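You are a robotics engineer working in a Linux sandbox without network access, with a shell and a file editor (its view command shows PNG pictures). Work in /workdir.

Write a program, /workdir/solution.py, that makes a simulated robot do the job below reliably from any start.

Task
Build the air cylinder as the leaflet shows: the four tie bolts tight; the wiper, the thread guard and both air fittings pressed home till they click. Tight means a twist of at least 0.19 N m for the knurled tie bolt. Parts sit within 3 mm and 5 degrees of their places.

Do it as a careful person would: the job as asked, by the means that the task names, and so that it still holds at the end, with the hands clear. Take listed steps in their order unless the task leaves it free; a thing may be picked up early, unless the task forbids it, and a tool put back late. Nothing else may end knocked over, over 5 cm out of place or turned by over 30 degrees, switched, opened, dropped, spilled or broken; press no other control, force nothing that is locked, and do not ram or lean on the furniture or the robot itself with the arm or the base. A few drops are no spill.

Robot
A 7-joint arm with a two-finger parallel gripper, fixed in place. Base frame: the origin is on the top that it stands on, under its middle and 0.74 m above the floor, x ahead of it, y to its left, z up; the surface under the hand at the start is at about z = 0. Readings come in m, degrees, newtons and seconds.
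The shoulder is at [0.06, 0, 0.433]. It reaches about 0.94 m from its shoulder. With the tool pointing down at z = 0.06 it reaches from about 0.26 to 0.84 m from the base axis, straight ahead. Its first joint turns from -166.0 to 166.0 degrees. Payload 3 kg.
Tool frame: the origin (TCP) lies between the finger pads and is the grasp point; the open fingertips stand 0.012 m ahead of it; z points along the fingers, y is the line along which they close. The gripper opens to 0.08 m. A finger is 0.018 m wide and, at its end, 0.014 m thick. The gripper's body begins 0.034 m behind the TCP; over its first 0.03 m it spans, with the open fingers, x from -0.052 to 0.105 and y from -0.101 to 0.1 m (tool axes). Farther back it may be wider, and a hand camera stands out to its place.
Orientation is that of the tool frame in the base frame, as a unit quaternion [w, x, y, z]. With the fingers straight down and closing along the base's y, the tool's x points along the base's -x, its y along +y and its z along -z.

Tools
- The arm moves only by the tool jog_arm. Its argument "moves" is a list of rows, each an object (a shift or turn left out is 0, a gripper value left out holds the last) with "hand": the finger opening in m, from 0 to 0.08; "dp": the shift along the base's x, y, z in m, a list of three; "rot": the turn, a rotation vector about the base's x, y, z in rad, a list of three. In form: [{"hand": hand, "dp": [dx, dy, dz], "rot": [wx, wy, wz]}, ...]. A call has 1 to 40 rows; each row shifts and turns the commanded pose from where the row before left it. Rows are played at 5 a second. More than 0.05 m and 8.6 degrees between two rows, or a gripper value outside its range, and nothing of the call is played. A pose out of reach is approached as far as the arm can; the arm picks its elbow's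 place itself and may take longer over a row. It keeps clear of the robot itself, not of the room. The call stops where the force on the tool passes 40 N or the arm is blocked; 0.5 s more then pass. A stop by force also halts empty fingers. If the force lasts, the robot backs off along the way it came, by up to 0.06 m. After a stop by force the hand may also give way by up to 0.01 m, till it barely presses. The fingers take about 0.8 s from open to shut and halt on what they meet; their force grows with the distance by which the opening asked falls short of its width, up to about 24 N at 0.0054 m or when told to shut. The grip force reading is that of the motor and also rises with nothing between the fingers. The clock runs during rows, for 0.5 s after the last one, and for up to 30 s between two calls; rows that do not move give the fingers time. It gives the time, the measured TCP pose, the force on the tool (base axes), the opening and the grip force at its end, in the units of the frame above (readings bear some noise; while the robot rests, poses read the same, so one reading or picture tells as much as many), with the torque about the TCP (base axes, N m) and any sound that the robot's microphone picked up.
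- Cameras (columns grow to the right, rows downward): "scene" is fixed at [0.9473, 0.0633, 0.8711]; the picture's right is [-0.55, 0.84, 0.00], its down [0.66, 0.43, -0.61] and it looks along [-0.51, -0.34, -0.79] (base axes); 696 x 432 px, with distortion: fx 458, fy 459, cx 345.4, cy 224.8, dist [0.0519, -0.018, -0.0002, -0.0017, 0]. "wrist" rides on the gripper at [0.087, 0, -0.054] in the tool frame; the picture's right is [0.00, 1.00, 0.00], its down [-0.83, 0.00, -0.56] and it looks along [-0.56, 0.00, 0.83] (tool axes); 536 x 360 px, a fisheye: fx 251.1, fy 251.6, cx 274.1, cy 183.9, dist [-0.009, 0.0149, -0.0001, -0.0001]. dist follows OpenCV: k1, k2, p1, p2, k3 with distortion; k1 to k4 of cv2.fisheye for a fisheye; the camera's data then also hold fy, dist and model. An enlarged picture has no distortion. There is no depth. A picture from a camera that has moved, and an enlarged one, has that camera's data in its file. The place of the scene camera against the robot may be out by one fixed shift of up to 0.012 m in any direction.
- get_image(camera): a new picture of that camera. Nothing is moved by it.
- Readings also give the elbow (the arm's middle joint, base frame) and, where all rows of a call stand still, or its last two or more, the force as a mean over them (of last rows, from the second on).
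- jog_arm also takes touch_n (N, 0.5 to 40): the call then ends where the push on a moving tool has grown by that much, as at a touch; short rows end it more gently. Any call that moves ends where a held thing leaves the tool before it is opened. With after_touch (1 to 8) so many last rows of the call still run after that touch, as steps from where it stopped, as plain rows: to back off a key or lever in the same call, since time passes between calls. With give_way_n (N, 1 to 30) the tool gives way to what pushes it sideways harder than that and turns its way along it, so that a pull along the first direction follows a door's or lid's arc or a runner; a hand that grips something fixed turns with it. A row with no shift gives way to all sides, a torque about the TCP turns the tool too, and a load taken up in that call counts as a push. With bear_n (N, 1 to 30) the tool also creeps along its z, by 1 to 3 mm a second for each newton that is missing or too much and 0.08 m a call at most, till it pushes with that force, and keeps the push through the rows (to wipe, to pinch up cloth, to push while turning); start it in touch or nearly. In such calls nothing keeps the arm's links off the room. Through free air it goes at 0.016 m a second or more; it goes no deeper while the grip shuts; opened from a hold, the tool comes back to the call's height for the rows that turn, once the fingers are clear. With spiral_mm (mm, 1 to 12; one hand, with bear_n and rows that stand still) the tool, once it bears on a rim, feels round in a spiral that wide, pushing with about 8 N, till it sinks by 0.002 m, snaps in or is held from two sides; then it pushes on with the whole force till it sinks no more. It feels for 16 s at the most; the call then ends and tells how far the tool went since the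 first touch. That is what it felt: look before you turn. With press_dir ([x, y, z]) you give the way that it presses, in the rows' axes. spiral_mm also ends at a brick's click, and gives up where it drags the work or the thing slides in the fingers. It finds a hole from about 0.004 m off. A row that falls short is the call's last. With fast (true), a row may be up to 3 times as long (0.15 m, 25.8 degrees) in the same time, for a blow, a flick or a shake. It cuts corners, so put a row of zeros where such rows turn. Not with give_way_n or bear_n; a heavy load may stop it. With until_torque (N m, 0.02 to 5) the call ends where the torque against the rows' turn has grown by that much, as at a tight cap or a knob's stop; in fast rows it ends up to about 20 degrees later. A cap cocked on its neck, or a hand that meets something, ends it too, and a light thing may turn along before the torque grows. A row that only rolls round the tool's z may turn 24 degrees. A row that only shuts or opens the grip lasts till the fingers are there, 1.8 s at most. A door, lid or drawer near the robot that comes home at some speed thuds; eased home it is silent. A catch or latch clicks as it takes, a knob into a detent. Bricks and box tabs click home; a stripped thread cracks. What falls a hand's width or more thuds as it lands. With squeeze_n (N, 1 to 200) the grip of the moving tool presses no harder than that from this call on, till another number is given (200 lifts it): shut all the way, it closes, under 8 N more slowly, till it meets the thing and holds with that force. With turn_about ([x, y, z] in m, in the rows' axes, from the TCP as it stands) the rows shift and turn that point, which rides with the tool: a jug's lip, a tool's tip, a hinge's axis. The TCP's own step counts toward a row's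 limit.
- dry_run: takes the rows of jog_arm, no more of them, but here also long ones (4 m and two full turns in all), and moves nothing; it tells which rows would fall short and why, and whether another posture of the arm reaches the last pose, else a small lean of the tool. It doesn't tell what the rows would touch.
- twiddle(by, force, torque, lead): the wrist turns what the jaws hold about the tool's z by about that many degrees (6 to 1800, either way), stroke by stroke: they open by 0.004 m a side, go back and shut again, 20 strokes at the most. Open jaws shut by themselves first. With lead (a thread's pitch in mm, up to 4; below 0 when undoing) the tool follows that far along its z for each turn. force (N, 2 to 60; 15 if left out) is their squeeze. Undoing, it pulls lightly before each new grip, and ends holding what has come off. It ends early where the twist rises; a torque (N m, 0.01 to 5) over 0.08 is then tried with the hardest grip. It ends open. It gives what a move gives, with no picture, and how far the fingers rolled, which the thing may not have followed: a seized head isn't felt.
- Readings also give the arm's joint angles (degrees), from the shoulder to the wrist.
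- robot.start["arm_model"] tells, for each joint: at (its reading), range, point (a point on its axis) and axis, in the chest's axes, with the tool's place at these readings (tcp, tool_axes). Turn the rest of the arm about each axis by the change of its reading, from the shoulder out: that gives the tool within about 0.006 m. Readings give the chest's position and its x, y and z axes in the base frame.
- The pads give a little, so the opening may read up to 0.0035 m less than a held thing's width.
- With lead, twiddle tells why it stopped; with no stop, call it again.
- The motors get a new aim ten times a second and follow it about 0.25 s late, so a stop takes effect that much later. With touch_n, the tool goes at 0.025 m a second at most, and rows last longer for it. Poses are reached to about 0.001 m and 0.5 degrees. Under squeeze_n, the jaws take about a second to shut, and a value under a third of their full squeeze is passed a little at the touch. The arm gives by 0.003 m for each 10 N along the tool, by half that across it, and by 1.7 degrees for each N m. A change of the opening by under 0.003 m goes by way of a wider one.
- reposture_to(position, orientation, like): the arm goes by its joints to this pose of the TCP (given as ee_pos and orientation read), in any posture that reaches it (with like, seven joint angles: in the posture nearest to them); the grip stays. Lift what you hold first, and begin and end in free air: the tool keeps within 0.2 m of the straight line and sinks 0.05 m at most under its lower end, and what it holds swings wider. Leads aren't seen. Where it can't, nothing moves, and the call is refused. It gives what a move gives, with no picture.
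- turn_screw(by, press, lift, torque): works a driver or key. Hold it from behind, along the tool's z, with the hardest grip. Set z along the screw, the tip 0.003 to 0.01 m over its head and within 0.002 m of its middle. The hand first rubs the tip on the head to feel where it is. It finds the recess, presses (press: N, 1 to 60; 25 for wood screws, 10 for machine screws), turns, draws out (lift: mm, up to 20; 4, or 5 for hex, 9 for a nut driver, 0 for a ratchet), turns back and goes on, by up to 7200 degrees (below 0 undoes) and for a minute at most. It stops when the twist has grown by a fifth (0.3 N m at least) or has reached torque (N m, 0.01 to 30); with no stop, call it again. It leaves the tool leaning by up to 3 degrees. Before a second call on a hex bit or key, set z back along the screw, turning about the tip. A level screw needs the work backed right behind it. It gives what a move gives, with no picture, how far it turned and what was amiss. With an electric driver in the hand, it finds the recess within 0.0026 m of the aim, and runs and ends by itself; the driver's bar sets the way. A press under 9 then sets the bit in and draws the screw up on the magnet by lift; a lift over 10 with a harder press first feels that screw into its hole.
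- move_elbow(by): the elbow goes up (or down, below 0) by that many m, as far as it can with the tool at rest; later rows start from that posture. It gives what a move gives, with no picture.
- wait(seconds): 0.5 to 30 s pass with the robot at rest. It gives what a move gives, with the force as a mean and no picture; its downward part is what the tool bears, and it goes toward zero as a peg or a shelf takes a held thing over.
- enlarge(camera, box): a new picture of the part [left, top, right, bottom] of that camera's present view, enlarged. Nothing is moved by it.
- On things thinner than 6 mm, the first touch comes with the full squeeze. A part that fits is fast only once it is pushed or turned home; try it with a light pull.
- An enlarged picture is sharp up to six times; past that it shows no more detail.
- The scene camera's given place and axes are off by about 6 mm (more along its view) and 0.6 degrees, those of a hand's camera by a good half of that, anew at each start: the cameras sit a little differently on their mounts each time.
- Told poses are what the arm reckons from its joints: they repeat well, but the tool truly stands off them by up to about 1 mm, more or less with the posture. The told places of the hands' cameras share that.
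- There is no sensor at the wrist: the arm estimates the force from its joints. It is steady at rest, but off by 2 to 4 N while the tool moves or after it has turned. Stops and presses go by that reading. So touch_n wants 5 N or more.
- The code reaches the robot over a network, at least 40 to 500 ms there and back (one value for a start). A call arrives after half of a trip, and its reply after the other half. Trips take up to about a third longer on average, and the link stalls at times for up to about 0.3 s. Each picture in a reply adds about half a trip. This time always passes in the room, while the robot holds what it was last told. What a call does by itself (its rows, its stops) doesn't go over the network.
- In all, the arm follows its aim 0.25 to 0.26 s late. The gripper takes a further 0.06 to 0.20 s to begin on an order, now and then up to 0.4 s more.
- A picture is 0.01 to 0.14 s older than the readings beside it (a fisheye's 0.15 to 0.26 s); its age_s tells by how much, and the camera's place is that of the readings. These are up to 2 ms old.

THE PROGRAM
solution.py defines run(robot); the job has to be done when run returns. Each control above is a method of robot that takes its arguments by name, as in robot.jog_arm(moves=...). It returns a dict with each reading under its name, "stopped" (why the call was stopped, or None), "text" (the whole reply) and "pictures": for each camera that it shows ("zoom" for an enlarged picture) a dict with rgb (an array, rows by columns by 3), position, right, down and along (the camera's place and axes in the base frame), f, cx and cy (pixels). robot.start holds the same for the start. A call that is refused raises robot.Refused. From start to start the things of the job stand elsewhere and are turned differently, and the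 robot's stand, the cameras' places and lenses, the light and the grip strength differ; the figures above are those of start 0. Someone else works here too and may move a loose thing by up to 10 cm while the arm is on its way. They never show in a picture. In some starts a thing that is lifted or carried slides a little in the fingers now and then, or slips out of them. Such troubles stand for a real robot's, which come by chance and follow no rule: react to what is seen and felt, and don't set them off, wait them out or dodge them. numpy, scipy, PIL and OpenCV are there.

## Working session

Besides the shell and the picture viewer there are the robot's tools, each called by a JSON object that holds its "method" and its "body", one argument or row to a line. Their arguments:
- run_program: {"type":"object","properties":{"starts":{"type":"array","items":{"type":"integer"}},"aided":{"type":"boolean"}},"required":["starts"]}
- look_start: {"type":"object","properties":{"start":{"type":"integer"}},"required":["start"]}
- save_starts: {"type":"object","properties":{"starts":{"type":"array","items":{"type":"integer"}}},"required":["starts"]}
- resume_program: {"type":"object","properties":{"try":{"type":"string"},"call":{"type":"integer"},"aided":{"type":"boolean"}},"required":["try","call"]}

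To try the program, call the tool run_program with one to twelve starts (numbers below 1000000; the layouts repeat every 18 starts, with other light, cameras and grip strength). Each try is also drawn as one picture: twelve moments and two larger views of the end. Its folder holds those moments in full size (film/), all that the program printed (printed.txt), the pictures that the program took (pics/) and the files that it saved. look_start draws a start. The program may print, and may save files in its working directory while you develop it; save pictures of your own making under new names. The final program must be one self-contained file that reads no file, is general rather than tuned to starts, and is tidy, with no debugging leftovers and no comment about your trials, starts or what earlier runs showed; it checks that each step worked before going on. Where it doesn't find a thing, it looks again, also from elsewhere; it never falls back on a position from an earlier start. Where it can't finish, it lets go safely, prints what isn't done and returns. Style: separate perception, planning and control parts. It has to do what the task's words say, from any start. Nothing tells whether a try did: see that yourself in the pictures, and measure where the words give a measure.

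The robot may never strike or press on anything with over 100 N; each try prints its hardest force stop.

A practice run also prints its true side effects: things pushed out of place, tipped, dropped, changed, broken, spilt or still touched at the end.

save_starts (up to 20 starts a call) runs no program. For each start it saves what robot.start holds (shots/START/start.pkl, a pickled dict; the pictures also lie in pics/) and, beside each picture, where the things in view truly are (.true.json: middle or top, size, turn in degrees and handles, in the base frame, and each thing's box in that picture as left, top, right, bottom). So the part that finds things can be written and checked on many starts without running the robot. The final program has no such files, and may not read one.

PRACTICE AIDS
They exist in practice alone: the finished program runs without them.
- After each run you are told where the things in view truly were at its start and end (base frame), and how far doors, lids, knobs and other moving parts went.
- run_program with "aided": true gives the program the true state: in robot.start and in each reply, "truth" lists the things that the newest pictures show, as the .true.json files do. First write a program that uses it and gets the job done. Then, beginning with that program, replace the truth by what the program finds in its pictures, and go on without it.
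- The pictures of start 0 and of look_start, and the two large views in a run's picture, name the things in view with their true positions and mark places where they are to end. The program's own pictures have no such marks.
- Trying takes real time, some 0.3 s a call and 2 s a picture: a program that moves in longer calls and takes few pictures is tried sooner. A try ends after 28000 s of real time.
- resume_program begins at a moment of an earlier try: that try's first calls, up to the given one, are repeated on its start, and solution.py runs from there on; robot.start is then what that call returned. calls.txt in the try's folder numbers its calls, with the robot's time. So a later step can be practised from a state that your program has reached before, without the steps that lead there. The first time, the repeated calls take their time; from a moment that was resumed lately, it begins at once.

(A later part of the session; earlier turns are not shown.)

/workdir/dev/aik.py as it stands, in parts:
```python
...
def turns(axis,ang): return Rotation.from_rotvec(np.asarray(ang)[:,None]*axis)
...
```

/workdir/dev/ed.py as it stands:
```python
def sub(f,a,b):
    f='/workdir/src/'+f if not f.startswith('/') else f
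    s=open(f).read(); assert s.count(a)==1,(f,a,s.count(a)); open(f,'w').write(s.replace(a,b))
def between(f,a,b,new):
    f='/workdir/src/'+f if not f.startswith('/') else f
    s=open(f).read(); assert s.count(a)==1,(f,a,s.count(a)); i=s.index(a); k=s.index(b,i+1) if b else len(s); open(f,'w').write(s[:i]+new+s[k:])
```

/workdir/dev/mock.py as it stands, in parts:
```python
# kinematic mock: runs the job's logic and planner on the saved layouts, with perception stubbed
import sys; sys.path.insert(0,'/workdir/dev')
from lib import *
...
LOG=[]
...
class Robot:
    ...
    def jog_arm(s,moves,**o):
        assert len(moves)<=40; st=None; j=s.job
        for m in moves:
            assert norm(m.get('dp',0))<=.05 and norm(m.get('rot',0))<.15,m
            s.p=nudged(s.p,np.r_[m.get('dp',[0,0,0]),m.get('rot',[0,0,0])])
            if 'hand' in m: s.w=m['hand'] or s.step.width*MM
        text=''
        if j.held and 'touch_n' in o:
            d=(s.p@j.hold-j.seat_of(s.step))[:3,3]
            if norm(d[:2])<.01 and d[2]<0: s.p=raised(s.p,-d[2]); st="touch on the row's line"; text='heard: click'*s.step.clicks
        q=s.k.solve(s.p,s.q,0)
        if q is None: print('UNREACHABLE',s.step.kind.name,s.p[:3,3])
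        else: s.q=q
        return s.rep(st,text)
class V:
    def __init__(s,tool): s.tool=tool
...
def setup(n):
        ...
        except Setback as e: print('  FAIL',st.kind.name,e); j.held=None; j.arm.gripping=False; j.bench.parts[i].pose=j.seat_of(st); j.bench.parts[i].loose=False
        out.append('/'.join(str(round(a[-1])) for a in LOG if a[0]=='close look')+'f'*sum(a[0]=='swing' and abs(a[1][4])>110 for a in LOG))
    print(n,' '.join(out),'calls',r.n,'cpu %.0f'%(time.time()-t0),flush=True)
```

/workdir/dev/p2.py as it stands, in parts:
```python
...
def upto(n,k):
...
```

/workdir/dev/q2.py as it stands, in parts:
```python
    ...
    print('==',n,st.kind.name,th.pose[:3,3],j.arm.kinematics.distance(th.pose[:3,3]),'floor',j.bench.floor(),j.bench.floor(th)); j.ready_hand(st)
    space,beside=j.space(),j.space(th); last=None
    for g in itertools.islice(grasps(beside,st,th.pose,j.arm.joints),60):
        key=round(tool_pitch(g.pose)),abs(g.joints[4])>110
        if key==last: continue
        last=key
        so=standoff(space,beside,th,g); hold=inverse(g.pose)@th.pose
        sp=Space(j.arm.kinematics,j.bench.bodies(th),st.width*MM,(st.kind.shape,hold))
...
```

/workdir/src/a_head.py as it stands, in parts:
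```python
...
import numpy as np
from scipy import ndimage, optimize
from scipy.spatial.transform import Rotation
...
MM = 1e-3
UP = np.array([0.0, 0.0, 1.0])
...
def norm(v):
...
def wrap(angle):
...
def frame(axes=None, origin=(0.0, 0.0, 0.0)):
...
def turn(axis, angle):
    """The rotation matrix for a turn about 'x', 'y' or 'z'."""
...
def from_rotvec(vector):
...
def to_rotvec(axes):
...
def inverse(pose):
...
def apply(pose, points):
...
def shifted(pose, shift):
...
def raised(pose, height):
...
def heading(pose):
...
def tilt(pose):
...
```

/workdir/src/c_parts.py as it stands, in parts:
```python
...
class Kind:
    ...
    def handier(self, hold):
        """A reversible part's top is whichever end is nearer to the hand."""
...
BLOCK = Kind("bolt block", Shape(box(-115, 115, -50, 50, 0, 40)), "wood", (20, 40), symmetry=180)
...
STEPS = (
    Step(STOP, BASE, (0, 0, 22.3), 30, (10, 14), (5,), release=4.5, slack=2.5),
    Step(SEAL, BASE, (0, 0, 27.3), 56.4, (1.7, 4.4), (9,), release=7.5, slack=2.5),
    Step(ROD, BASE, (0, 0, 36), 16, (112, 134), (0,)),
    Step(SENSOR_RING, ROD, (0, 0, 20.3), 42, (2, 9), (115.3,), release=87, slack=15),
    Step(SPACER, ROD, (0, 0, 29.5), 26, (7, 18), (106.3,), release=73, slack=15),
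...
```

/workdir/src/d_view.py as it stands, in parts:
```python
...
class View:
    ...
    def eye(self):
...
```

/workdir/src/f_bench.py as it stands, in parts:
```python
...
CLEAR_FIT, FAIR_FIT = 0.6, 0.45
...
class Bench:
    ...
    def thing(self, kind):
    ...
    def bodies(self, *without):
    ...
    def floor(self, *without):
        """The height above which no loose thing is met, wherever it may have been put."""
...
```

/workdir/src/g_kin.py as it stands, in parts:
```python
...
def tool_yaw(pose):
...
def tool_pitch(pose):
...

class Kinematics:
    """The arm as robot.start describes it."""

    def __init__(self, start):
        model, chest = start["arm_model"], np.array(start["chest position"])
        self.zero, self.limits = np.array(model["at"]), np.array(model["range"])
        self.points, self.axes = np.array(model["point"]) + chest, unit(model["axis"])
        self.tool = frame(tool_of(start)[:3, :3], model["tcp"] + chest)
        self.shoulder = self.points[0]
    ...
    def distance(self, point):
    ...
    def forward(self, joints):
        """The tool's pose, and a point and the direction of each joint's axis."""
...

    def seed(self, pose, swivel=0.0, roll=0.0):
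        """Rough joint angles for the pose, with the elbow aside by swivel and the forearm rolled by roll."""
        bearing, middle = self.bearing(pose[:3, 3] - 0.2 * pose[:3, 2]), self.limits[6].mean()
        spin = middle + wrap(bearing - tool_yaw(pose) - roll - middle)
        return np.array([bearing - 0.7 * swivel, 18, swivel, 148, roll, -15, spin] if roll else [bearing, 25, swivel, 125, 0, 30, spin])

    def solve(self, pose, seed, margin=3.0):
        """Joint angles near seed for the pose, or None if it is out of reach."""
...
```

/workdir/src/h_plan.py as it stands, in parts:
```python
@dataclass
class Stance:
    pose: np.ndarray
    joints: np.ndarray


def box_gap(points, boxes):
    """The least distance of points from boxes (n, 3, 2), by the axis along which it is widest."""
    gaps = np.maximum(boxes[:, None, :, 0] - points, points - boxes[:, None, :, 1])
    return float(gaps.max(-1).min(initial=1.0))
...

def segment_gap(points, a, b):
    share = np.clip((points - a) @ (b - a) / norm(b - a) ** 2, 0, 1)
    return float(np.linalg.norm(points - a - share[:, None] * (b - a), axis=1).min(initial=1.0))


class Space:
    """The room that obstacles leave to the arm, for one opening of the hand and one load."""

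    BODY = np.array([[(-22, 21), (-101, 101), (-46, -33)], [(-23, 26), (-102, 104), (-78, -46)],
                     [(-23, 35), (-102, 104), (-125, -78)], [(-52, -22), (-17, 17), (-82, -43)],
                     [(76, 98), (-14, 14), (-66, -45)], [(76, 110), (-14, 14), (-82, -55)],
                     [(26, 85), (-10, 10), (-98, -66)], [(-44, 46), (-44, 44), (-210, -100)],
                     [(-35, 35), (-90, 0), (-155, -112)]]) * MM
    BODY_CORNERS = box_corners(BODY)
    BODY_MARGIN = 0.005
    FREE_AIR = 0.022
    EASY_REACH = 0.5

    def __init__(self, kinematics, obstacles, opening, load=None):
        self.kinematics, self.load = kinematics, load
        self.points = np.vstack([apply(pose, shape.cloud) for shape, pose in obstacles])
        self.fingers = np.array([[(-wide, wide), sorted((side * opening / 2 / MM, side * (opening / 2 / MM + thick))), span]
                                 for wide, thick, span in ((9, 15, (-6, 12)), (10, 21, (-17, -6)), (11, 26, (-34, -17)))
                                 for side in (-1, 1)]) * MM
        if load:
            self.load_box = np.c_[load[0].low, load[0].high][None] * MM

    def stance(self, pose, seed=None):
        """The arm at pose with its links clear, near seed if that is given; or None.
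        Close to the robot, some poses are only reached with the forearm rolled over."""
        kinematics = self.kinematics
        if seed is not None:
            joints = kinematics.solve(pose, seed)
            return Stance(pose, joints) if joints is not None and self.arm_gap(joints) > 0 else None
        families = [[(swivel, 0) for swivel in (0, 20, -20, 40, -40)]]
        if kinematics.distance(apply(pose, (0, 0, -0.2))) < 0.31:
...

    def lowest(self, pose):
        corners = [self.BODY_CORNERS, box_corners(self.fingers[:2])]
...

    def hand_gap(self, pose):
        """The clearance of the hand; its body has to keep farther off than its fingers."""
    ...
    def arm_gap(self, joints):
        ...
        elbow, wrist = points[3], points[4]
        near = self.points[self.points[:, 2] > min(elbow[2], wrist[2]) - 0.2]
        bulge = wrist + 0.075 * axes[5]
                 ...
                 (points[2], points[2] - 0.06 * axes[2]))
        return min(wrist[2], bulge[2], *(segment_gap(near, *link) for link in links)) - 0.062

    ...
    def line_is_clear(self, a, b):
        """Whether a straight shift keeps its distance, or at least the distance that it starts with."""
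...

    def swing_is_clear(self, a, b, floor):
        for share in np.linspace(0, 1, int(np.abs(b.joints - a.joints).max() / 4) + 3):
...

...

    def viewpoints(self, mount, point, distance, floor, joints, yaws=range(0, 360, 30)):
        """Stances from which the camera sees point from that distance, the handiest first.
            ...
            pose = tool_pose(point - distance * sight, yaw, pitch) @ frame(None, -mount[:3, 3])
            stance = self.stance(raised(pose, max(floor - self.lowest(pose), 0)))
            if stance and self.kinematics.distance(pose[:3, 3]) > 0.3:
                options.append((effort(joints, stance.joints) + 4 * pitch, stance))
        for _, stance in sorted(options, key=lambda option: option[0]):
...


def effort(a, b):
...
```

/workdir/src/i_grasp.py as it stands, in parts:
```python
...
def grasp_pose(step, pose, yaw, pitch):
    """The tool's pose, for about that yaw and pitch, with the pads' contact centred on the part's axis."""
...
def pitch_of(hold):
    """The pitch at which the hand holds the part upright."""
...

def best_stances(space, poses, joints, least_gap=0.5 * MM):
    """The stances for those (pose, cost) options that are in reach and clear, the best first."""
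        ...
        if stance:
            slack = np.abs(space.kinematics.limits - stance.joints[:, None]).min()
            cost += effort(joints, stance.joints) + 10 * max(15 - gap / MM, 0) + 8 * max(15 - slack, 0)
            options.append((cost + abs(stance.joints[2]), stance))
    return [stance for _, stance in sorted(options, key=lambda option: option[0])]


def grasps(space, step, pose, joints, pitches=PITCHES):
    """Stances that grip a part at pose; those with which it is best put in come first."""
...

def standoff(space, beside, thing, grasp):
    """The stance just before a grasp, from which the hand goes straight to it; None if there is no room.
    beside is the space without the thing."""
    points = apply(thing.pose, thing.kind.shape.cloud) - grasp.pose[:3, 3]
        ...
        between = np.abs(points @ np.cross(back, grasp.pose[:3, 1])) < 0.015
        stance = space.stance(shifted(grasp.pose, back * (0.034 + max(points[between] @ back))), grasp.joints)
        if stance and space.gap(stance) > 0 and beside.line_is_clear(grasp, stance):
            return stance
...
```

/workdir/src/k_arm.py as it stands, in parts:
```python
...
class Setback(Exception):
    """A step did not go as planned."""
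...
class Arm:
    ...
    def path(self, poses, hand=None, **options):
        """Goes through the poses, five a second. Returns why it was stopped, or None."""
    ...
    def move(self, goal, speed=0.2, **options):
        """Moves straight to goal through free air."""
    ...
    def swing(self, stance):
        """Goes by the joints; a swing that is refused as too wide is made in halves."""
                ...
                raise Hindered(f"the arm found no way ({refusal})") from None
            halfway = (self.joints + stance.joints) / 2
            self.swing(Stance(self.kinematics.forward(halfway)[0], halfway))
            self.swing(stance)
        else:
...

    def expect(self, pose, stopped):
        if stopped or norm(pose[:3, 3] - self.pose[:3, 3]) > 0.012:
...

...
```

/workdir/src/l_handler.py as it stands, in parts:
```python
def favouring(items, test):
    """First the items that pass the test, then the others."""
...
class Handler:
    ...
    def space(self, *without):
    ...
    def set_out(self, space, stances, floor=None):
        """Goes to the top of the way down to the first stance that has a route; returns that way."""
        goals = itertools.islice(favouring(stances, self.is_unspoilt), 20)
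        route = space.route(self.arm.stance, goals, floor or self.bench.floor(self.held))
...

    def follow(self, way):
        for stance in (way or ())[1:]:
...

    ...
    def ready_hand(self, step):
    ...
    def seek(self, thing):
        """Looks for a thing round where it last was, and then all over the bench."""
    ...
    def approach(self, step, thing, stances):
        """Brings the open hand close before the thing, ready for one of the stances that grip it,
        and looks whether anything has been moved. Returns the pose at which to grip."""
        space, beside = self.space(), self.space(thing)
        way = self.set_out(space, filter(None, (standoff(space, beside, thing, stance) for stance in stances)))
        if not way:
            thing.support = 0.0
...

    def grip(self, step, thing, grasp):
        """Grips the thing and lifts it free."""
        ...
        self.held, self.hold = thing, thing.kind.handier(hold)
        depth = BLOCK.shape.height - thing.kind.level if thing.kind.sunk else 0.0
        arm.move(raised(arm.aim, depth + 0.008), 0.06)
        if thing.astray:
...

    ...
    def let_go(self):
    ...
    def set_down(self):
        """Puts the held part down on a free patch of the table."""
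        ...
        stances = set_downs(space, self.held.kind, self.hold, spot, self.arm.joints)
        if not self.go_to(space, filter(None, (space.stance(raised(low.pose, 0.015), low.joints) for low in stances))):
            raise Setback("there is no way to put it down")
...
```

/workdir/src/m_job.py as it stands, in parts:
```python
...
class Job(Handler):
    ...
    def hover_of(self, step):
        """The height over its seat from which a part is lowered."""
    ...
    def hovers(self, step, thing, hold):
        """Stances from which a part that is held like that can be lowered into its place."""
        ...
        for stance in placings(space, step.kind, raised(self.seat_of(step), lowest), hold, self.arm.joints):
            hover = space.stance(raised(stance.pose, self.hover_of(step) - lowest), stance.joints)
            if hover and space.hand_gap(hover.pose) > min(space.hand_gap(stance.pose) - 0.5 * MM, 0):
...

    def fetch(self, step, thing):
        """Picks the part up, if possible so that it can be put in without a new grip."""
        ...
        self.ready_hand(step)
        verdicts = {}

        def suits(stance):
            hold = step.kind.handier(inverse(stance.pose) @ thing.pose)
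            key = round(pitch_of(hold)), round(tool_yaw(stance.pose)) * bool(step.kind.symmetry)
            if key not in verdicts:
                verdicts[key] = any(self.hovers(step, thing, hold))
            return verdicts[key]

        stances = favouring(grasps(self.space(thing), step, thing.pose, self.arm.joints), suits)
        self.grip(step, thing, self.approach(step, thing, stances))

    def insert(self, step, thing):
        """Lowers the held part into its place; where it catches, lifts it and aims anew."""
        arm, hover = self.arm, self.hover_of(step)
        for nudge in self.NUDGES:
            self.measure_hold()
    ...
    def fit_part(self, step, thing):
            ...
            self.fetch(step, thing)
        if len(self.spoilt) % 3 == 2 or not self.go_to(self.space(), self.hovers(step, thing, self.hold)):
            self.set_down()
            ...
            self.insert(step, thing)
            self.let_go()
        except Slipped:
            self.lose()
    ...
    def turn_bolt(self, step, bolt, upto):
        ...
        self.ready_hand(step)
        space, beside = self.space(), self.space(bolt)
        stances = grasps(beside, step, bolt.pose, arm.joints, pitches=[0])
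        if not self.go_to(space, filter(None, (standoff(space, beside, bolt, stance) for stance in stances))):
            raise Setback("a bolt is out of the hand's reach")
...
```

```bash
cd /workdir && cat > /tmp/e1.py <<'E'
import sys; sys.path.insert(0,'/workdir/dev')
from ed import *
sub('g_kin.py','''class Kinematics:''','''def turns(axis, angles):
    return Rotation.from_rotvec(np.outer(angles, axis))


def turn_toward(axis, u, w, product=0.0):
    """The turn (rad) about axis that brings u nearest to w; by how much more or less it has to be
    turned to have that scalar product with w; and whether it can have it. For rows of vectors."""
    across = u - np.outer(u @ axis, axis)
    a, b = (across * w).sum(-1), (np.cross(axis, u) * w).sum(-1)
    cosine = (product - ((u - across) * w).sum(-1)) / np.hypot(a, b)
    return np.arctan2(b, a), np.arccos(np.clip(cosine, -1, 1)), np.abs(cosine) <= 1


class Kinematics:''')
between('g_kin.py','    def seed(',None,'''    def slack(self, joints):
        """How far the joints are from the nearest of their stops."""
        return np.minimum(joints - self.limits[:, 0], self.limits[:, 1] - joints).min(-1)

    def postures(self, pose):
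        """All joint angles for the pose. The last joint's angle is tried in steps; the distance of
        the wrist from the shoulder then gives the elbow's, and the others follow."""
        axes, (shoulder, elbow, wrist, flange) = self.axes, self.points[[0, 3, 4, 6]]
        spins, sides = (grid.ravel() for grid in np.meshgrid(np.radians(np.arange(*self.limits[6]) - self.zero[6]), (1, -1)))
        motion = pose @ inverse(self.tool)
        from_hand = turns(axes[6], spins).apply(apply(inverse(motion), shoulder) - flange) + flange - wrist
        lower, upper = wrist - elbow, shoulder - elbow
        product = (lower @ lower + upper @ upper - (from_hand ** 2).sum(1)) / 2
        folded, opened, spans = turn_toward(axes[3], lower[None], upper, product)
        from_forearm = turns(axes[3], opened - folded).apply(upper) - lower
        straight, bent, bends = turn_toward(axes[5], from_hand, axes[4], from_forearm @ axes[4])
        nods = straight + sides * bent
        rolls = turn_toward(axes[4], turns(axes[5], nods).apply(from_hand), from_forearm)[0]
        outer = np.c_[folded - opened, rolls, nods, spins]
        upper_arm = Rotation.from_matrix(motion[:3, :3])
        for axis, angles in zip(axes[:2:-1], outer.T[::-1]):
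            upper_arm = upper_arm * turns(axis, -angles)
        x, y, z = (upper_arm * Rotation.from_euler("ZYZ", self.zero[:3], degrees=True)).as_matrix().T
        inner = np.degrees(np.c_[np.arctan2(z[1], z[0]), np.arccos(np.clip(z[2], -1, 1)), np.arctan2(y[2], -x[2])])
        outer = np.degrees(outer) + self.zero[3:]
        joints = np.vstack([np.c_[angles, outer][spans & bends] for angles in (inner, inner * (1, -1, 1) + (180, 0, 180))])
        joints = self.limits.mean(1) + wrap(joints - self.limits.mean(1))
        return joints[self.slack(joints) > 3]

    def track(self, pose, joints):
        """The joint angles that the arm comes to when it is jogged to the pose, or None if it falls short."""
        for _ in range(16):
            tool, points, axes = self.forward(joints)
            miss = np.r_[pose[:3, 3] - tool[:3, 3], 0.3 * cv2.Rodrigues(pose[:3, :3] @ tool[:3, :3].T)[0][:, 0]]
            if norm(miss) < 2e-4:
                return joints if self.slack(joints) > 1 else None
            jacobian = np.c_[np.cross(axes, tool[:3, 3] - points), 0.3 * axes]
            change = np.degrees(jacobian @ np.linalg.solve(jacobian.T @ jacobian + 2e-5 * np.eye(6), miss))
            joints = joints + change * min(1.0, 10.0 / np.abs(change).max())
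        return None

    def upright(self, joints):
        """The arm drawn up with the tool hanging down, facing the same way as at these joint angles."""
        return np.array([np.clip(self.bearing(self.forward(joints)[1][4]), -100, 100), -10, 0, 135, 0, 55, joints[6]])


''')
sub('h_plan.py','''

@dataclass
class Stance:
    pose: np.ndarray
    joints: np.ndarray
''','''@dataclass
class Stance:
    pose: np.ndarray
    joints: np.ndarray
    strain: float = 0.0  # how awkward the posture is


CONTORTED = 200  # the strain of a posture with the elbow far aside or the forearm rolled over
''')
sub('a_head.py','from scipy import ndimage, optimize','from scipy import ndimage, optimize, spatial')
sub('h_plan.py','''        self.fingers = np''','''        self.tree = spatial.cKDTree(self.points, balanced_tree=False)
        self.fingers = np''')
between('h_plan.py','def segment_gap','class Space','')
sub('h_plan.py','FREE_AIR = 0.022','FREE_AIR = 0.02')
between('h_plan.py','    def stance(self','    def lowest','''    def stance(self, pose):
        """The least strained stance at pose in which the arm's links are clear, or None."""
        postures, best = self.kinematics.postures(pose), Stance(pose, None, 2 * CONTORTED)
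        swivel, roll = np.abs(postures[:, [2, 4]].T)
        strains = swivel + 8 * np.maximum(15 - self.kinematics.slack(postures), 0) + CONTORTED * ((swivel > 45) | (roll > 125))
        while strains.min(initial=best.strain) < best.strain:
            joints = postures[np.argmin(strains)]
            gap = self.arm_gap(joints) / MM
            strain = strains.min() + 3 * max(20 - gap, 0)
            if gap > 4 and strain < best.strain:
                best = Stance(pose, joints, strain)
            strains[np.abs(postures - joints).max(1) < 12] = np.inf
        return None if best.joints is None else best

    def beside(self, stance, shift):
        """The stance that a straight shift leads to, or None if it is out of reach or the links are not clear."""
        pose = shifted(stance.pose, shift)
        joints = self.kinematics.track(pose, stance.joints)
        return Stance(pose, joints, stance.strain) if joints is not None and self.arm_gap(joints) > 0 else None

''')
between('h_plan.py','        near = self.points[self','        bulge =','')
sub('h_plan.py','''        return min(wrist[2], bulge[2], *(segment_gap(near, *link) for link in links)) - 0.062''',
'''        spine = np.linspace(*np.swapaxes(links, 0, 1), 16)
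        return min(wrist[2], bulge[2], self.tree.query(spine, distance_upper_bound=0.1)[0].min()) - 0.062''')
between('h_plan.py','    def swing_is_clear','    def viewpoints','''    def swing_is_clear(self, a, b, floor, air):
        for joints in np.linspace(a, b, int(np.abs(b - a).max() / 4) + 3):
            pose = self.kinematics.forward(joints)[0]
            if self.lowest(pose) < floor - 0.015 or self.gap(Stance(pose, joints)) < air:
                return False
        return True

    def way_up(self, start, floor, air=FREE_AIR):
        """Stances, joined by straight lines, from start to where hand and load are above floor
        and have that much air round them."""
        rise = max(floor - self.lowest(start.pose), air + 0.004 - self.gap(start))
        if rise < 2 * MM:
            return [start]
        point = start.pose[:3, 3]
        bearing = self.kinematics.bearing(point) + (0 if self.kinematics.distance(point) < self.EASY_REACH else 180)
        backward = tool_yaw(start.pose) + (180 if tool_pitch(start.pose) > 0 else 0)
        ways = [turn("z", way)[:, 0] for way in (*(bearing + swerve for swerve in (0, 35, -35, 70, -70)), backward)]
        options = [(0.0, rise + more, [(0.5, 0.5)]) for more in (0, 0.03, 0.06, 0.09)]
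        options += [(length * way, rise, [(0.5, 0.5), (0.5, 0.08), (1, 0.3), (0, 0.4), (0, 0.8)])
                    for length in (0.02, 0.04, 0.07, 0.1, 0.14, 0.18, 0.23) for way in ways]
        for aside, lift, bends in options:
            top = self.beside(start, aside + lift * UP)
            for across, up in bends if top and self.gap(top) > air + 2 * MM else ():
                via = self.beside(start, across * aside + up * lift * UP)
                if via and self.line_is_clear(start, via) and self.line_is_clear(via, top):
                    return [start, top] if across == up else [start, via, top]
        return None

    def route(self, start, goals, floor, air):
        """For the first goal that has them: the way up from start, the joint angles by way of which
        the arm swings over, and the way down to that goal."""
        way_out = cache(lambda height: self.way_up(start, height, air))
        for goal in goals:
            way_in = cache(lambda height: self.way_up(goal, height, air))
            for detour, height in itertools.product(((), (0,), (1,), (0, 1)), np.arange(floor, 0.3, 0.04)):
                up = way_out(height) or way_out(floor)
                down = up and way_in(floor) and (way_in(height) or way_in(floor))
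                if not down:
                    break
                ends = up[-1].joints, down[-1].joints
                vias = [self.kinematics.upright(ends[end]) for end in detour]
                if all(self.swing_is_clear(a, b, floor, air) for a, b in itertools.pairwise([ends[0], *vias, ends[1]])):
                    return up, vias, down[::-1]
        return None

''')
sub('h_plan.py','''            stance = self.stance(raised(pose, max(floor - self.lowest(pose), 0)))
            if stance and self.kinematics.distance(pose[:3, 3]) > 0.3:
''','''            stance = self.kinematics.distance(pose[:3, 3]) > 0.3 and self.stance(raised(pose, max(floor - self.lowest(pose), 0)))
            if stance and stance.strain < CONTORTED:
''')
between('i_grasp.py','            slack = np.abs','    return [stance for','''            options.append((cost + stance.strain + effort(joints, stance.joints) + 10 * max(15 - gap / MM, 0), stance))
''')
sub('i_grasp.py','space.stance(shifted(grasp.pose, back * (0.034 + max(points[between] @ back))), grasp.joints)','space.beside(grasp, back * (0.034 + max(points[between] @ back)))')
sub('i_grasp.py','''def standoff(space, beside, thing, grasp):''','''def standoff(space, without, thing, grasp):''')
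sub('i_grasp.py','''    beside is the space without the thing."""''','''    without is the space as it would be without the thing."""''')
sub('i_grasp.py','''beside.line_is_clear''','''without.line_is_clear''')
between('l_handler.py','        goals = itertools.islice(favouring','    def follow','''        goals, again = itertools.tee(itertools.islice(favouring(stances, self.is_unspoilt), 12))
        route = (space.route(self.arm.stance, goals, floor or self.bench.floor(self.held), Space.FREE_AIR)
                 or space.route(self.arm.stance, again, 0.04, 0.006))
        if route is None:
            return None
        up, vias, down = route
        self.follow(up)
        self.target = down[-1].pose
        for joints in vias:
            self.arm.swing_to(joints)
        self.arm.swing(down[0])
        return down

''')
sub('l_handler.py','''        space, beside = self.space(), self.space(thing)
        way = self.set_out(space, filter(None, (standoff(space, beside,''','''        space, without = self.space(), self.space(thing)
        way = self.set_out(space, filter(None, (standoff(space, without,''')
sub('l_handler.py','space.stance(raised(low.pose, 0.015), low.joints)','space.beside(low, 0.015 * UP)')
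sub('k_arm.py','''            halfway = (self.joints + stance.joints) / 2
            self.swing(Stance(self.kinematics.forward(halfway)[0], halfway))
''','''            self.swing_to((self.joints + stance.joints) / 2)
''')
sub('k_arm.py','''    def expect(self''','''    def swing_to(self, joints):
        self.swing(Stance(self.kinematics.forward(joints)[0], joints))

    def expect(self''')
sub('m_job.py','space.stance(raised(stance.pose, self.hover_of(step) - lowest), stance.joints)','space.beside(stance, (self.hover_of(step) - lowest) * UP)')
between('m_job.py','        verdicts = {}','        self.grip(step','''        verdicts = {}

        def suits(stance):
            hold = step.kind.handier(inverse(stance.pose) @ thing.pose)
            key = round(pitch_of(hold)), round(tool_yaw(stance.pose)) * bool(step.kind.symmetry)
            if key not in verdicts:
                verdicts[key] = any(self.hovers(step, thing, hold))
            if not verdicts[key]:
                return False
            laden = Space(self.arm.kinematics, self.bench.bodies(thing), step.width * MM, (step.kind.shape, hold))
            lifted = laden.beside(stance, lift_for(step.kind) * UP)
            return lifted and laden.way_up(lifted, self.bench.floor(thing))

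        stances = grasps(self.space(thing), step, thing.pose, self.arm.joints)
        stances = favouring(favouring(stances, lambda stance: stance.strain < CONTORTED), suits)
''')
sub('m_job.py','''        space, beside = self.space(), self.space(bolt)
        stances = grasps(beside,''','''        space, without = self.space(), self.space(bolt)
        stances = grasps(without,''')
sub('m_job.py','standoff(space, beside, bolt','standoff(space, without, bolt')
sub('l_handler.py','''        depth = BLOCK.shape.height - thing.kind.level if thing.kind.sunk else 0.0
        arm.move(raised(arm.aim, depth + 0.008), 0.06)''','''        arm.move(raised(arm.aim, lift_for(thing.kind)), 0.06)''')
sub('i_grasp.py','''def best_stances(''','''def lift_for(kind):
    """How far a part has to go straight up to come free of where it is laid out."""
    return 0.008 + (BLOCK.shape.height - kind.level if kind.sunk else 0.0)


def best_stances(''')
sub('/workdir/dev/mock.py','s.k.solve(s.p,s.q,0)','s.k.track(s.p,s.q)')
sub('/workdir/dev/mock.py','class V:','''Job.ATTEMPTS=5
_route=Space.route
def route(s,a,g,f,air):
    r=_route(s,a,g,f,air)
    if r: LOG.append(('route','v'*len(r[1])+'!'*(air<.01)))
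    return r
Space.route=route
class V:''')
sub('/workdir/dev/mock.py',"abs(a[1][4])>110 for a in LOG)","abs(a[1][4])>125 for a in LOG)+''.join(a[1] for a in LOG if a[0]=='route')")
E
python3 /tmp/e1.py && python3 --version && cat > dev/mockall.sh <<'E'
#!/bin/sh
cd /workdir; export OMP_NUM_THREADS=1
timeout 570 python3 -u dev/mock.py 2 6 0 1 3 4 5 7 8 2>&1 | uniq > /tmp/m2.txt &
timeout 570 python3 -u dev/mock.py 10 9 11 12 13 14 15 16 17 2>&1 | uniq > /tmp/m10.txt; wait; cat /tmp/m2.txt /tmp/m10.txt
E
chmod +x dev/mockall.sh; dev/mockall.sh
```

```text
Traceback (most recent call last):
  File "/tmp/e1.py", line 64, in <module>
    sub('h_plan.py','''
    ~~~^^^^^^^^^^^^^^^^
  File "/workdir/dev/ed.py", line 3, in sub
    s=open(f).read(); assert s.count(a)==1,(f,a,s.count(a)); open(f,'w').write(s.replace(a,b))
                             ^^^^^^^^^^^^^
AssertionError: ('/workdir/src/h_plan.py', '\n\n@dataclass\nclass Stance:\n    pose: np.ndarray\n    joints: np.ndarray\n', 0)
chmod: cannot access 'dev/mockall.sh': No such file or directory
bash: dev/mockall.sh: No such file or directory
```

```bash
cd /workdir && python3 - <<'E'
s=open('/tmp/e1.py').read()
i=s.index("sub('g_kin.py','''class"); k=s.index("sub('h_plan.py','''\n\n@dataclass")
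s=s[:i]+s[k:].replace("'''\n\n@dataclass","'''@dataclass",1)
open('/tmp/e1.py','w').write(s)
E
python3 /tmp/e1.py && python3 --version
cat > dev/mockall.sh <<'E'
#!/bin/sh
cd /workdir; export OMP_NUM_THREADS=1
timeout 570 python3 -u dev/mock.py 2 6 0 1 3 4 5 7 8 2>&1 | uniq > /tmp/m2.txt &
timeout 570 python3 -u dev/mock.py 10 9 11 12 13 14 15 16 17 2>&1 | uniq > /tmp/m10.txt; wait; cat /tmp/m2.txt /tmp/m10.txt
E
chmod +x dev/mockall.sh; dev/mockall.sh
```

```text
Python 3.13.15
UNREACHABLE cylinder head [0.2237 0.0702 0.0457]
UNREACHABLE cylinder head [0.2237 0.0702 0.0537]
UNREACHABLE rod wiper [ 0.2188 -0.1044  0.0174]
2 0 0 0 0f 0 0 -52 25 0 0 10 0 0ffvv 10 0 0f -56v calls 320 cpu 33
UNREACHABLE yellow air fitting [0.3301 0.1799 0.2299]
yellow air fitting: it is out of the hand's reach
  FAIL yellow air fitting it is out of the hand's reach
green air fitting: it is out of the hand's reach
  FAIL green air fitting it is out of the hand's reach
6 0 0 0 0fv 0fv 0fvv -52v -10 0 10 18 0 -10ffffff!! 0f 0fv!   calls 292 cpu 218
UNREACHABLE rod wiper [ 0.1819 -0.2676  0.016 ]
0 0 0 0 0 0 0 -52 0 0 0 0 0 0 0 -10 0 -56fv calls 313 cpu 28
1 0 0 18 18 0 0 -52 0 0 0 0 -10f 0 0 0 0f -56 calls 312 cpu 26
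3 0 0 10 0 0 0 -52 0 0 0 0 0 0 0 0 0 -63fv calls 313 cpu 25
4 0 0 0 0 0 -10 -52 0 0 0 0 0 0 25fv! 0 0 -63fv calls 315 cpu 30
cylinder head: there is no way to put it down
  FAIL cylinder head there is no way to put it down
5 0 0 0 0 0 0 -52 10v 0 0 0 0 0ffvv 0 -10 0 -56 calls 310 cpu 120
7 0 0 0 0 0 0 -52 -20 0 0 0 0 0!! 0 0 0 -56 calls 312 cpu 28
UNREACHABLE cylinder head [0.2038 0.1193 0.0444]
UNREACHABLE cylinder head [0.2038 0.1193 0.0524]
8 0 0 18 0 0fvv 0 -52 -10 0 0 0 0 18 10 0 0 -57 calls 321 cpu 28
10 0 0 0 18 0 0 -52 0 0 0 0 0 -43 0 0 0 -56f calls 312 cpu 23
UNREACHABLE bronze rod bush [ 0.1871 -0.2571  0.062 ]
UNREACHABLE bronze rod bush [ 0.1871 -0.2571  0.0563]
UNREACHABLE bronze rod bush [ 0.1871 -0.2571  0.0335]
UNREACHABLE bronze rod bush [ 0.1871 -0.2571  0.0415]
9 0 0 18 0fv 10 0 -52 -10 0 0 0 0 0 0 0 0 -57 calls 315 cpu 23
11 10 0 0 0 0 0 -52 -10 0 0 0 0 0!! 10 0 0 -56 calls 311 cpu 23
12 0 0 0 0 0 0 -52 0 0 0 0 0 0v 0vv -10 0 -56 calls 316 cpu 28
13 0 0 0 0 0 18 -52 0 0 0 0 0 32 0 0 0 -63f calls 312 cpu 30
UNREACHABLE bronze rod bush [ 0.2056 -0.0827  0.064 ]
UNREACHABLE bronze rod bush [ 0.2046 -0.0827  0.0582]
UNREACHABLE bronze rod bush [ 0.2005 -0.0827  0.0349]
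UNREACHABLE bronze rod bush [ 0.2005 -0.0827  0.0429]
14 0 0 0 0 0 0 -52 0 0 0 0 0v 10!!v 0 0 0 -56 calls 315 cpu 28
yellow end stop: it is out of the hand's reach
  FAIL yellow end stop it is out of the hand's reach
15  0 0 0 0 0 -52 10 0 0 0 0 0 0 0 0 -57 calls 300 cpu 39
UNREACHABLE rod wiper [ 0.438  -0.0576  0.222 ]
16 0 0 0 0 10 0 -52 -10 0 0 0 0 18fv 0 0 0 -56 calls 316 cpu 35
17 0 0 -10 0 0 -20 -52 0 0 0 0 0 18ffffvv -10 0 0 -56 calls 315 cpu 42
```

```bash
cd /workdir && cat > /tmp/e1.py <<'E'
import sys; sys.path.insert(0,'/workdir/dev')
from ed import *
sub('h_plan.py','''        strains = swivel + 8 * np.maximum(15 - self.kinematics.slack(postures), 0) + CONTORTED * ((swivel > 45) | (roll > 125))
''','''        strains = swivel + roll / 3 + 8 * np.maximum(15 - self.kinematics.slack(postures), 0)
        strains += CONTORTED * ((swivel > 45) | (roll > np.clip(40 + 2 * postures[:, 5], 40, 125)))
''')
sub('/workdir/dev/mock.py','''        q=s.k.track(s.p,s.q)
        if q is None: print('UNREACHABLE',s.step.kind.name,s.p[:3,3])
        else: s.q=q
''','''        q=s.q
        for it in range(300):
            tool,P,A=s.k.forward(q); miss=np.r_[s.p[:3,3]-tool[:3,3],.3*to_rotvec(s.p[:3,:3]@tool[:3,:3].T)]
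            if norm(miss)<2e-4: break
            J=np.c_[np.cross(A,tool[:3,3]-P),.3*A]
            for _ in range(3):
                d=np.degrees(J@np.linalg.solve(J.T@J+2e-5*np.eye(6),miss)); w=q+d*min(1,2/abs(d).max()); c=np.clip(w,*s.k.limits.T)
                if (c==w).all(): break
                J=J*(c==w)[:,None]
            q=c
        else: print('UNREACHABLE',s.step.kind.name,s.p[:3,3])
        s.q=q; g=j.space().arm_gap(q)
        if g<-.002: print('ARM GAP',s.step.kind.name,round(g*1000),q.round())
''')
sub('/workdir/dev/mock.py',"abs(a[1][4])>125","abs(a[1][4])>np.clip(50+2*a[1][5],50,130)")
sub('/workdir/dev/q2.py','''        if key==last: continue
        last=key
''','''        if key in seen or len(seen)>5: continue
        seen.add(key)
''')
sub('/workdir/dev/q2.py','last=None','seen=set()')
E
python3 /tmp/e1.py; cd dev; cat > q5.py <<'E'
from q2 import *
r,j,st,th=upto(15,0); j.ready_hand(st); sp=j.space(th); k=j.arm.kinematics
print([(t.kind.name,(t.pose[:2,3]*1000).round()) for t in j.bench.things if t.pose is not None and norm(t.pose[:2,3]-th.pose[:2,3])<.25])
for p in (0,10,18,25,32,-20,-30,-43,-56):
    print(p,' '.join('%d%s'%(min(99,sp.hand_gap(g)*1000),'*' if sp.stance(g) else '+' if len(k.postures(g)) else '') for y in range(0,360,10) for g in [grasp_pose(st,th.pose,y,p)]))
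E
python3 q5.py; python3 q2.py 5:7
```

```text
[('yellow end stop', array([455., 729.])), ('piston rod', array([379., 627.])), ('stroke spacer', array([280., 698.])), ('seal rest', array([515., 556.]))]
0 28 21 8 4 -5 -5 -5 0 7 24 28 18 4 3 0 0 5 21 30 21 9 4 -5 -5 -5 2 15 35 31 22 14 9 12 12 7 9
10 7 23 15 4 0 -6 -6 -4 1 7 18 1 0 -6 -13 -6 8 25 27 14 5 0 -6 -3 -2 10 27 38 35 34 19 10 12 12 7 0
18 -3 5 15 5 3 -10 -7 -4 -2 -2 3 -6 -3 -13 -10 -6 8 25 20 10 0 -4 -6 -1 0 13 28 31 31 31 21 11 12 12 7 0
25 -9 -9 0 0+ -1+ -11+ -8+ -6+ -5+ -7+ -6 -8 -10 -11 -9 -2 11 16 15 4 -5 -10 -6 -1 2 15 19 19 19 19 19 13 13 12 7 0
32 -9 -15 -13+ -6+ -15+ -13+ -13+ -15+ -11+ -11+ -12+ -8 -14 -12 -14 -2 4 1 6 -6 -15 -10 -6 -1 6 6 6 6 6 6 6 6 6 6 6 0
-20 19 12 1 -5 -6 -1 0 12 28 38 41 32 22 10 10 10 5 -2 0 15 13 7 4 -1 -7 -6 -4 5 -3 -3 2 9 12 12 13 24
-30 10 0 -4 -8 -6 0 7 18 31 31 31 31 26 15 11 10 5 -2 -11 -1 9+ -5+ -7+ -5+ -7+ -9+ -9+ -12 -9+ -6 2 6 7 11 9 10
-43 -18 -12 -13 -8 -4 2 15 15 15 15 15 15 15 15 11 9 5 -2 -11 -15 -6+ -6+ -27+ -42+ -39+ -20+ -21+ -23+ -18+ -7* -5 -14 -21 -24 -25 -11
-56 -22 -26 -14 -9 -2 0 0 0 0 0 0 0 0 0 0 0 -1 -1 -11 -25 -18+ -10+ -27+ -48+ -40+ -26+ -26+ -23+ -25+ -20+ -20 -33 -41 -46 -31 -25
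== 5 cylinder head [ 0.2105 -0.0436  0.    ] 0.15665576580715668 floor 0.175 0.175Traceback (most recent call last):
  File "/workdir/dev/q2.py", line 14, in <module>
    h=next(j.hovers(st,th,hold),None); l=sp.stance(raised(g.pose,.008+.035*st.kind.sunk),g.joints)
                                         ~~~~~~~~~^^^^^^^^^^^^^^^^^^^^^^^^^^^^^^^^^^^^^^^^^^^^^^^^
TypeError: Space.stance() takes 2 positional arguments but 3 were given
```

```bash
cd /workdir/dev; sed -i 's/sp.stance(raised(g.pose,.008+.035\*st.kind.sunk),g.joints)/sp.beside(g,lift_for(st.kind)*UP)/' q2.py; cat > q5.py <<'E'
from q2 import *
r,j,st,th=upto(15,0); j.ready_hand(st); sp=j.space(th); k=j.arm.kinematics
for p,ys in ((25,(10,15,20,25,30)),(29,(0,5,10,15,20,25,30)),(33,(-5,0,5,10,15,20,25,30)),(-27,range(190,215,5)),(-30,range(190,215,5)),(-34,range(190,215,5))):
    print(p,' '.join('%d:%d/%s'%(y,min(99,sp.hand_gap(g)*1000),max((round(sp.arm_gap(q)*1000) for q in k.postures(g)),default='x')) for y in ys for g in [grasp_pose(st,th.pose,y,p)]))
for n in range(18):
    r,j=setup(n); print(n,[(t.kind.name[:9],round(k.distance(t.pose[:3,3]),3)) for t in j.bench.parts if k.distance(t.pose[:3,3])>.75],end='; ')
E
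python3 q5.py; python3 q2.py 5:7
```

```text
25 10:-9/x 15:-5/x 20:0/x 25:4/x 30:0/-19
29 0:-9/x 5:-12/x 10:-13/x 15:-11/x 20:-6/x 25:-2/-19 30:-4/-19
33 -5:-3/x 0:-9/x 5:-15/x 10:-15/x 15:-17/x 20:-14/-18 25:-11/-19 30:-7/-21
-27 190:3/x 195:9/x 200:12/x 205:3/x 210:-2/-19
-30 190:-1/x 195:4/x 200:9/-18 205:3/-19 210:-5/-20
-34 190:-4/x 195:0/x 200:3/-17 205:3/-19 210:-6/-21
0 [('piston ro', 0.785), ('sensor ri', 0.773)]; 1 [('piston ro', 0.84), ('sensor ri', 0.806), ('red threa', 0.751)]; 2 [('yellow en', 0.768)]; 3 [('piston ro', 0.805)]; 4 [('bumper ri', 0.792), ('cylinder ', 0.755)]; 5 []; 6 []; 7 [('piston ro', 0.751)]; 8 [('piston ro', 0.853)]; 9 [('piston ro', 0.839)]; 10 [('sensor ri', 0.812), ('bumper ri', 0.756)]; 11 [('yellow en', 0.78)]; 12 [('red threa', 0.795)]; 13 [('bumper ri', 0.823)]; 14 []; 15 [('yellow en', 0.83)]; 16 []; 17 [('bumper ri', 0.787)]; == 5 cylinder head [ 0.2105 -0.0436  0.    ] 0.15665576580715668 floor 0.175 0.175
p=[211. -44.  44.] y161 p10 q=[ 63.  48. -36. 165. 118.  39. 108.] gaps 3 4 1000 low 31 | so True in True out False
      hov p=[432. -36. 244.] y165 p10 q=[  -6.   -4.   -0.  154.    2.   40. -173.] gaps 45 401 14 low 200 True
p=[212. -44.  45.] y161 p18 q=[ 45.  42. -28. 163. 100.  30. 114.] gaps 9 23 1000 low 31 | so False in None out False
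      hov p=[432. -36. 245.] y165 p18 q=[  -7.   -1.    0.  148.    4.   50. -174.] gaps 43 407 14 low 200 True
p=[212. -44.  46.] y161 p25 q=[ -12.   33.    5.  169.   34.    4. -203.] gaps 13 12 1000 low 31 | so True in True out True
      hov p=[433. -36. 245.] y165 p25 q=[  -6.    3.   -1.  143.    4.   58. -175.] gaps 41 408 14 low 200 True
p=[212. -44.  46.] y161 p32 q=[ -19.   32.    1.  167.    0.   14. -179.] gaps 12 23 1000 low 31 | so True in True out True
      hov p=[433. -36. 245.] y165 p32 q=[  -8.    7.    0.  138.    4.   67. -175.] gaps 37 405 14 low 200 True
p=[212. -43.  46.] y26 p-38 q=[ 78.  57. -39. 159.  72.  44. -66.] gaps 3 127 1000 low 31 | so True in True out True
      hov p=[433. -34. 245.] y30 p-38 q=[  4.   9.  -1. 137. -17.  70. -16.] gaps 34 386 14 low 200 True
p=[212. -45.  46.] y-34 p-43 q=[-19.  34.  -0. 160.  20.  30.  -7.] gaps 3 189 1000 low 31 | so True in True out True
      hov p=[433. -36. 245.] y-30 p-43 q=[-13.  13.   1. 132.  13.  77.  11.] gaps 32 394 14 low 200 True
```

```bash
cd /workdir && cat > /tmp/e1.py <<'E'
import sys; sys.path.insert(0,'/workdir/dev')
from ed import *
between('m_job.py','    def fetch(self','    def insert(','''    def pick_ups(self, step, thing, *without):
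        """Stances just before a grasp of the part; first those with which it can be lifted out
        and put in without a new grip."""
        verdicts = {}

        def suits(stance):
            hold = step.kind.handier(inverse(stance.pose) @ thing.pose)
            key = round(pitch_of(hold)), round(tool_yaw(stance.pose)) * bool(step.kind.symmetry)
            if key not in verdicts:
                verdicts[key] = any(hover.strain < CONTORTED for hover in self.hovers(step, thing, hold))
            if not verdicts[key]:
                return False
            laden = Space(self.arm.kinematics, self.bench.bodies(thing, *without), step.width * MM, (step.kind.shape, hold))
            lifted = laden.beside(stance, lift_for(step.kind) * UP)
            return lifted and laden.way_up(lifted, self.bench.floor(thing))

        space, emptied = self.space(*without), self.space(thing, *without)
        stances = favouring(grasps(emptied, step, thing.pose, self.arm.joints), lambda stance: stance.strain < CONTORTED)
        return filter(None, (standoff(space, emptied, thing, stance) for stance in favouring(stances, suits)))

    def fetch(self, step, thing):
        """Picks the part up or, if another one stands in the way, that one."""
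        if not thing.support:
            self.seek(thing)
        self.ready_hand(step)
        if not any(self.pick_ups(step, thing)):
            others = [other for other in self.bench.parts if other.loose and other.support and other is not thing]
            others.sort(key=lambda other: (other.kind.sunk, norm(other.middle - thing.middle)))
            thing = next((other for other in others if any(self.pick_ups(step, thing, other))), thing)
            step = STEPS[self.bench.parts.index(thing)]
            self.ready_hand(step)
        self.grip(step, thing, self.approach(step, thing, self.pick_ups(step, thing)))

''')
sub('m_job.py','''        if len(self.spoilt) % 3 == 2 or''','''        if self.held is not thing:
            self.set_down()
            raise Setback("another part had to be put out of the way")
        if len(self.spoilt) % 3 == 2 or''')
sub('l_handler.py','''        self.let_go()
''','''        thing = self.held
        self.let_go()
        if tilt(thing.pose) < 5 and not thing.kind.level:
            thing.pose = frame(turn("z", heading(thing.pose)), thing.pose[:3, 3] * (1, 1, 0))
            thing.support, thing.astray = FAIR_FIT, False
''')
sub('h_plan.py','''        return Stance(pose, joints, stance.strain) if joints is not None and self.arm_gap(joints) > 0 else None''',
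'''        if joints is None or self.arm_gap(joints) < min(self.arm_gap(stance.joints) - 4 * MM, 0):
            return None
        return Stance(pose, joints, stance.strain)''')
E
python3 /tmp/e1.py; dev/mockall.sh
```

```text
Traceback (most recent call last):
  File "/workdir/dev/mock.py", line 74, in <module>
    try: j.do(i)
         ~~~~^^^
  File "/workdir/src/m_job.py", line 238, in do
    self.persist(thing.kind.name, self.fit_part, step, thing)
    ~~~~~~~~~~~~^^^^^^^^^^^^^^^^^^^^^^^^^^^^^^^^^^^^^^^^^^^^^
  File "/workdir/src/m_job.py", line 221, in persist
    return action(*arguments)
  File "/workdir/src/m_job.py", line 152, in fit_part
    self.fetch(step, thing)
    ~~~~~~~~~~^^^^^^^^^^^^^
  File "/workdir/src/m_job.py", line 76, in fetch
    self.grip(step, thing, self.approach(step, thing, self.pick_ups(step, thing)))
                           ~~~~~~~~~~~~~^^^^^^^^^^^^^^^^^^^^^^^^^^^^^^^^^^^^^^^^^
  File "/workdir/src/l_handler.py", line 164, in approach
    way = self.set_out(space, filter(None, (standoff(space, without, thing, stance) for stance in stances)))
  File "/workdir/src/l_handler.py", line 37, in set_out
    route = (space.route(self.arm.stance, goals, floor or self.bench.floor(self.held), Space.FREE_AIR)
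             ~~~~~~~~~~~^^^^^^^^^^^^^^^^^^^^^^^^^^^^^^^^^^^^^^^^^^^^^^^^^^^^^^^^^^^^^^^^^^^^^^^^^^^^^^
  File "/workdir/dev/mock.py", line 46, in route
    r=_route(s,a,g,f,air)
  File "/workdir/src/h_plan.py", line 138, in route
    for goal in goals:
                ^^^^^
  File "/workdir/src/l_handler.py", line 4, in favouring
    for item in items:
                ^^^^^
  File "/workdir/src/l_handler.py", line 164, in <genexpr>
    way = self.set_out(space, filter(None, (standoff(space, without, thing, stance) for stance in stances)))
                                            ~~~~~~~~^^^^^^^^^^^^^^^^^^^^^^^^^^^^^^^
  File "/workdir/src/i_grasp.py", line 100, in standoff
    stance = space.beside(grasp, back * (0.034 + max(points[between] @ back)))
                                                 ~~~^^^^^^^^^^^^^^^^^^^^^^^^
ValueError: max() iterable argument is empty
Traceback (most recent call last):
  File "/workdir/dev/mock.py", line 74, in <module>
    try: j.do(i)
         ~~~~^^^
  File "/workdir/src/m_job.py", line 238, in do
    self.persist(thing.kind.name, self.fit_part, step, thing)
    ~~~~~~~~~~~~^^^^^^^^^^^^^^^^^^^^^^^^^^^^^^^^^^^^^^^^^^^^^
  File "/workdir/src/m_job.py", line 221, in persist
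    return action(*arguments)
  File "/workdir/src/m_job.py", line 152, in fit_part
    self.fetch(step, thing)
    ~~~~~~~~~~^^^^^^^^^^^^^
  File "/workdir/src/m_job.py", line 76, in fetch
    self.grip(step, thing, self.approach(step, thing, self.pick_ups(step, thing)))
                           ~~~~~~~~~~~~~^^^^^^^^^^^^^^^^^^^^^^^^^^^^^^^^^^^^^^^^^
  File "/workdir/src/l_handler.py", line 164, in approach
    way = self.set_out(space, filter(None, (standoff(space, without, thing, stance) for stance in stances)))
  File "/workdir/src/l_handler.py", line 37, in set_out
    route = (space.route(self.arm.stance, goals, floor or self.bench.floor(self.held), Space.FREE_AIR)
             ~~~~~~~~~~~^^^^^^^^^^^^^^^^^^^^^^^^^^^^^^^^^^^^^^^^^^^^^^^^^^^^^^^^^^^^^^^^^^^^^^^^^^^^^^
  File "/workdir/dev/mock.py", line 46, in route
    r=_route(s,a,g,f,air)
  File "/workdir/src/h_plan.py", line 138, in route
    for goal in goals:
                ^^^^^
  File "/workdir/src/l_handler.py", line 4, in favouring
    for item in items:
                ^^^^^
  File "/workdir/src/l_handler.py", line 164, in <genexpr>
    way = self.set_out(space, filter(None, (standoff(space, without, thing, stance) for stance in stances)))
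                                            ~~~~~~~~^^^^^^^^^^^^^^^^^^^^^^^^^^^^^^^
  File "/workdir/src/i_grasp.py", line 100, in standoff
    stance = space.beside(grasp, back * (0.034 + max(points[between] @ back)))
                                                 ~~~^^^^^^^^^^^^^^^^^^^^^^^^
ValueError: max() iterable argument is empty
```

```bash
cd /workdir && cat > /tmp/e1.py <<'E'
import sys; sys.path.insert(0,'/workdir/dev')
from ed import *
between('l_handler.py','''        """Brings the open hand close before''','''        if not way:''','''        """Brings the open hand to one of the stances close before the thing, and looks whether
        anything has been moved. Returns the pose at which to grip."""
        way = self.set_out(self.space(), stances)
''')
sub('i_grasp.py','max(points[between] @ back)','(points[between] @ back).max(initial=0)')
E
python3 /tmp/e1.py; sed -i 's/2>&1 | uniq/2>\&1 | uniq | tail -40/' dev/mockall.sh; sed -i "s/s.w=m\['hand'\] or s.step.width\*MM/s.w=m['hand'] or s.w-.014/" dev/mock.py; dev/mockall.sh
```

```text
2 0 0 0 0 0 0 -52 32 0 0 10 0 0ffvv 10 0 10fv -56v calls 321 cpu 51
6 0 0 0 10 10 10 -52 -10 0 10 18 0 10fffff!! 10 10 10f -69v calls 314 cpu 148
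0 0 0 0 0 0 0 -52 0 0 0 0 0 0 0 -10 0 -56fv calls 314 cpu 35
1 0 0 18 18 0 0 -52 0 0 0 0 -10 0 0 0 0 -56 calls 311 cpu 36
3 0 0 10 0 0 0 -52 0 0 0 0 0 0 0 0 0 -63fv calls 313 cpu 36
4 0 0 0 0 0 -10 -52 0 0 0 0 0 0 25fv!v! 0 0 -63fv calls 316 cpu 35
5 0! 0 0 0 0vv 0 -52 25 0 0 0! 0v 0ffvv 0 -10 0 -56 calls 320 cpu 62
7 0 0 0 0 0 0 -52 18 0 0 0 0 0!! 0 0 0 -56 calls 312 cpu 33
8 0 0 18 0 0 0 -52 -10v 0 0 0 0 18v 10 0 0 -57 calls 319 cpu 36
10 0 0 0 18 0 0 -52 0 0 0 0 0 -43 0 0 0 -56 calls 312 cpu 33
9 0 0 18 0 10 0 -52 -10v! 0 0 0 0 0 0 0 0 -57 calls 315 cpu 38
11 10 0 0 0 0 0 -52 -10 0 0 0 0 0!! 10 0 0 -56 calls 314 cpu 34
12 0 0 0 0 0 0 -52 0 0 0 0 0 0vv 0vv -10 0 -56 calls 316 cpu 53
13 0 0 0 0 0 18 -52 0 0 0 0 0 32 0 0 0 -63 calls 311 cpu 40
14 0 0 0 0 0 0 -52 0 0 0 0 0 10!!! 0 0 0 -56 calls 313 cpu 43
yellow end stop: another part had to be put out of the way
15 0/25 0 0 0 0 0 -52 0 0 0 0 0 0 0 0 0 -57 calls 328 cpu 37
16 0 0 0 0 10 0 -52 0vv 0 0 0 0 18 0 0 0 -56 calls 317 cpu 35
ARM GAP tie bolt -15 [  35.  -12.  -48.  169.  -25.   21. -109.]
tightening a tie bolt: a bolt is out of the hand's reach
  FAIL bronze rod bush a bolt is out of the hand's reach
17 0 0 -10 0 0 -20 -52 0 0 0 0 0  10 0 0 -57 calls 268 cpu 87
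```

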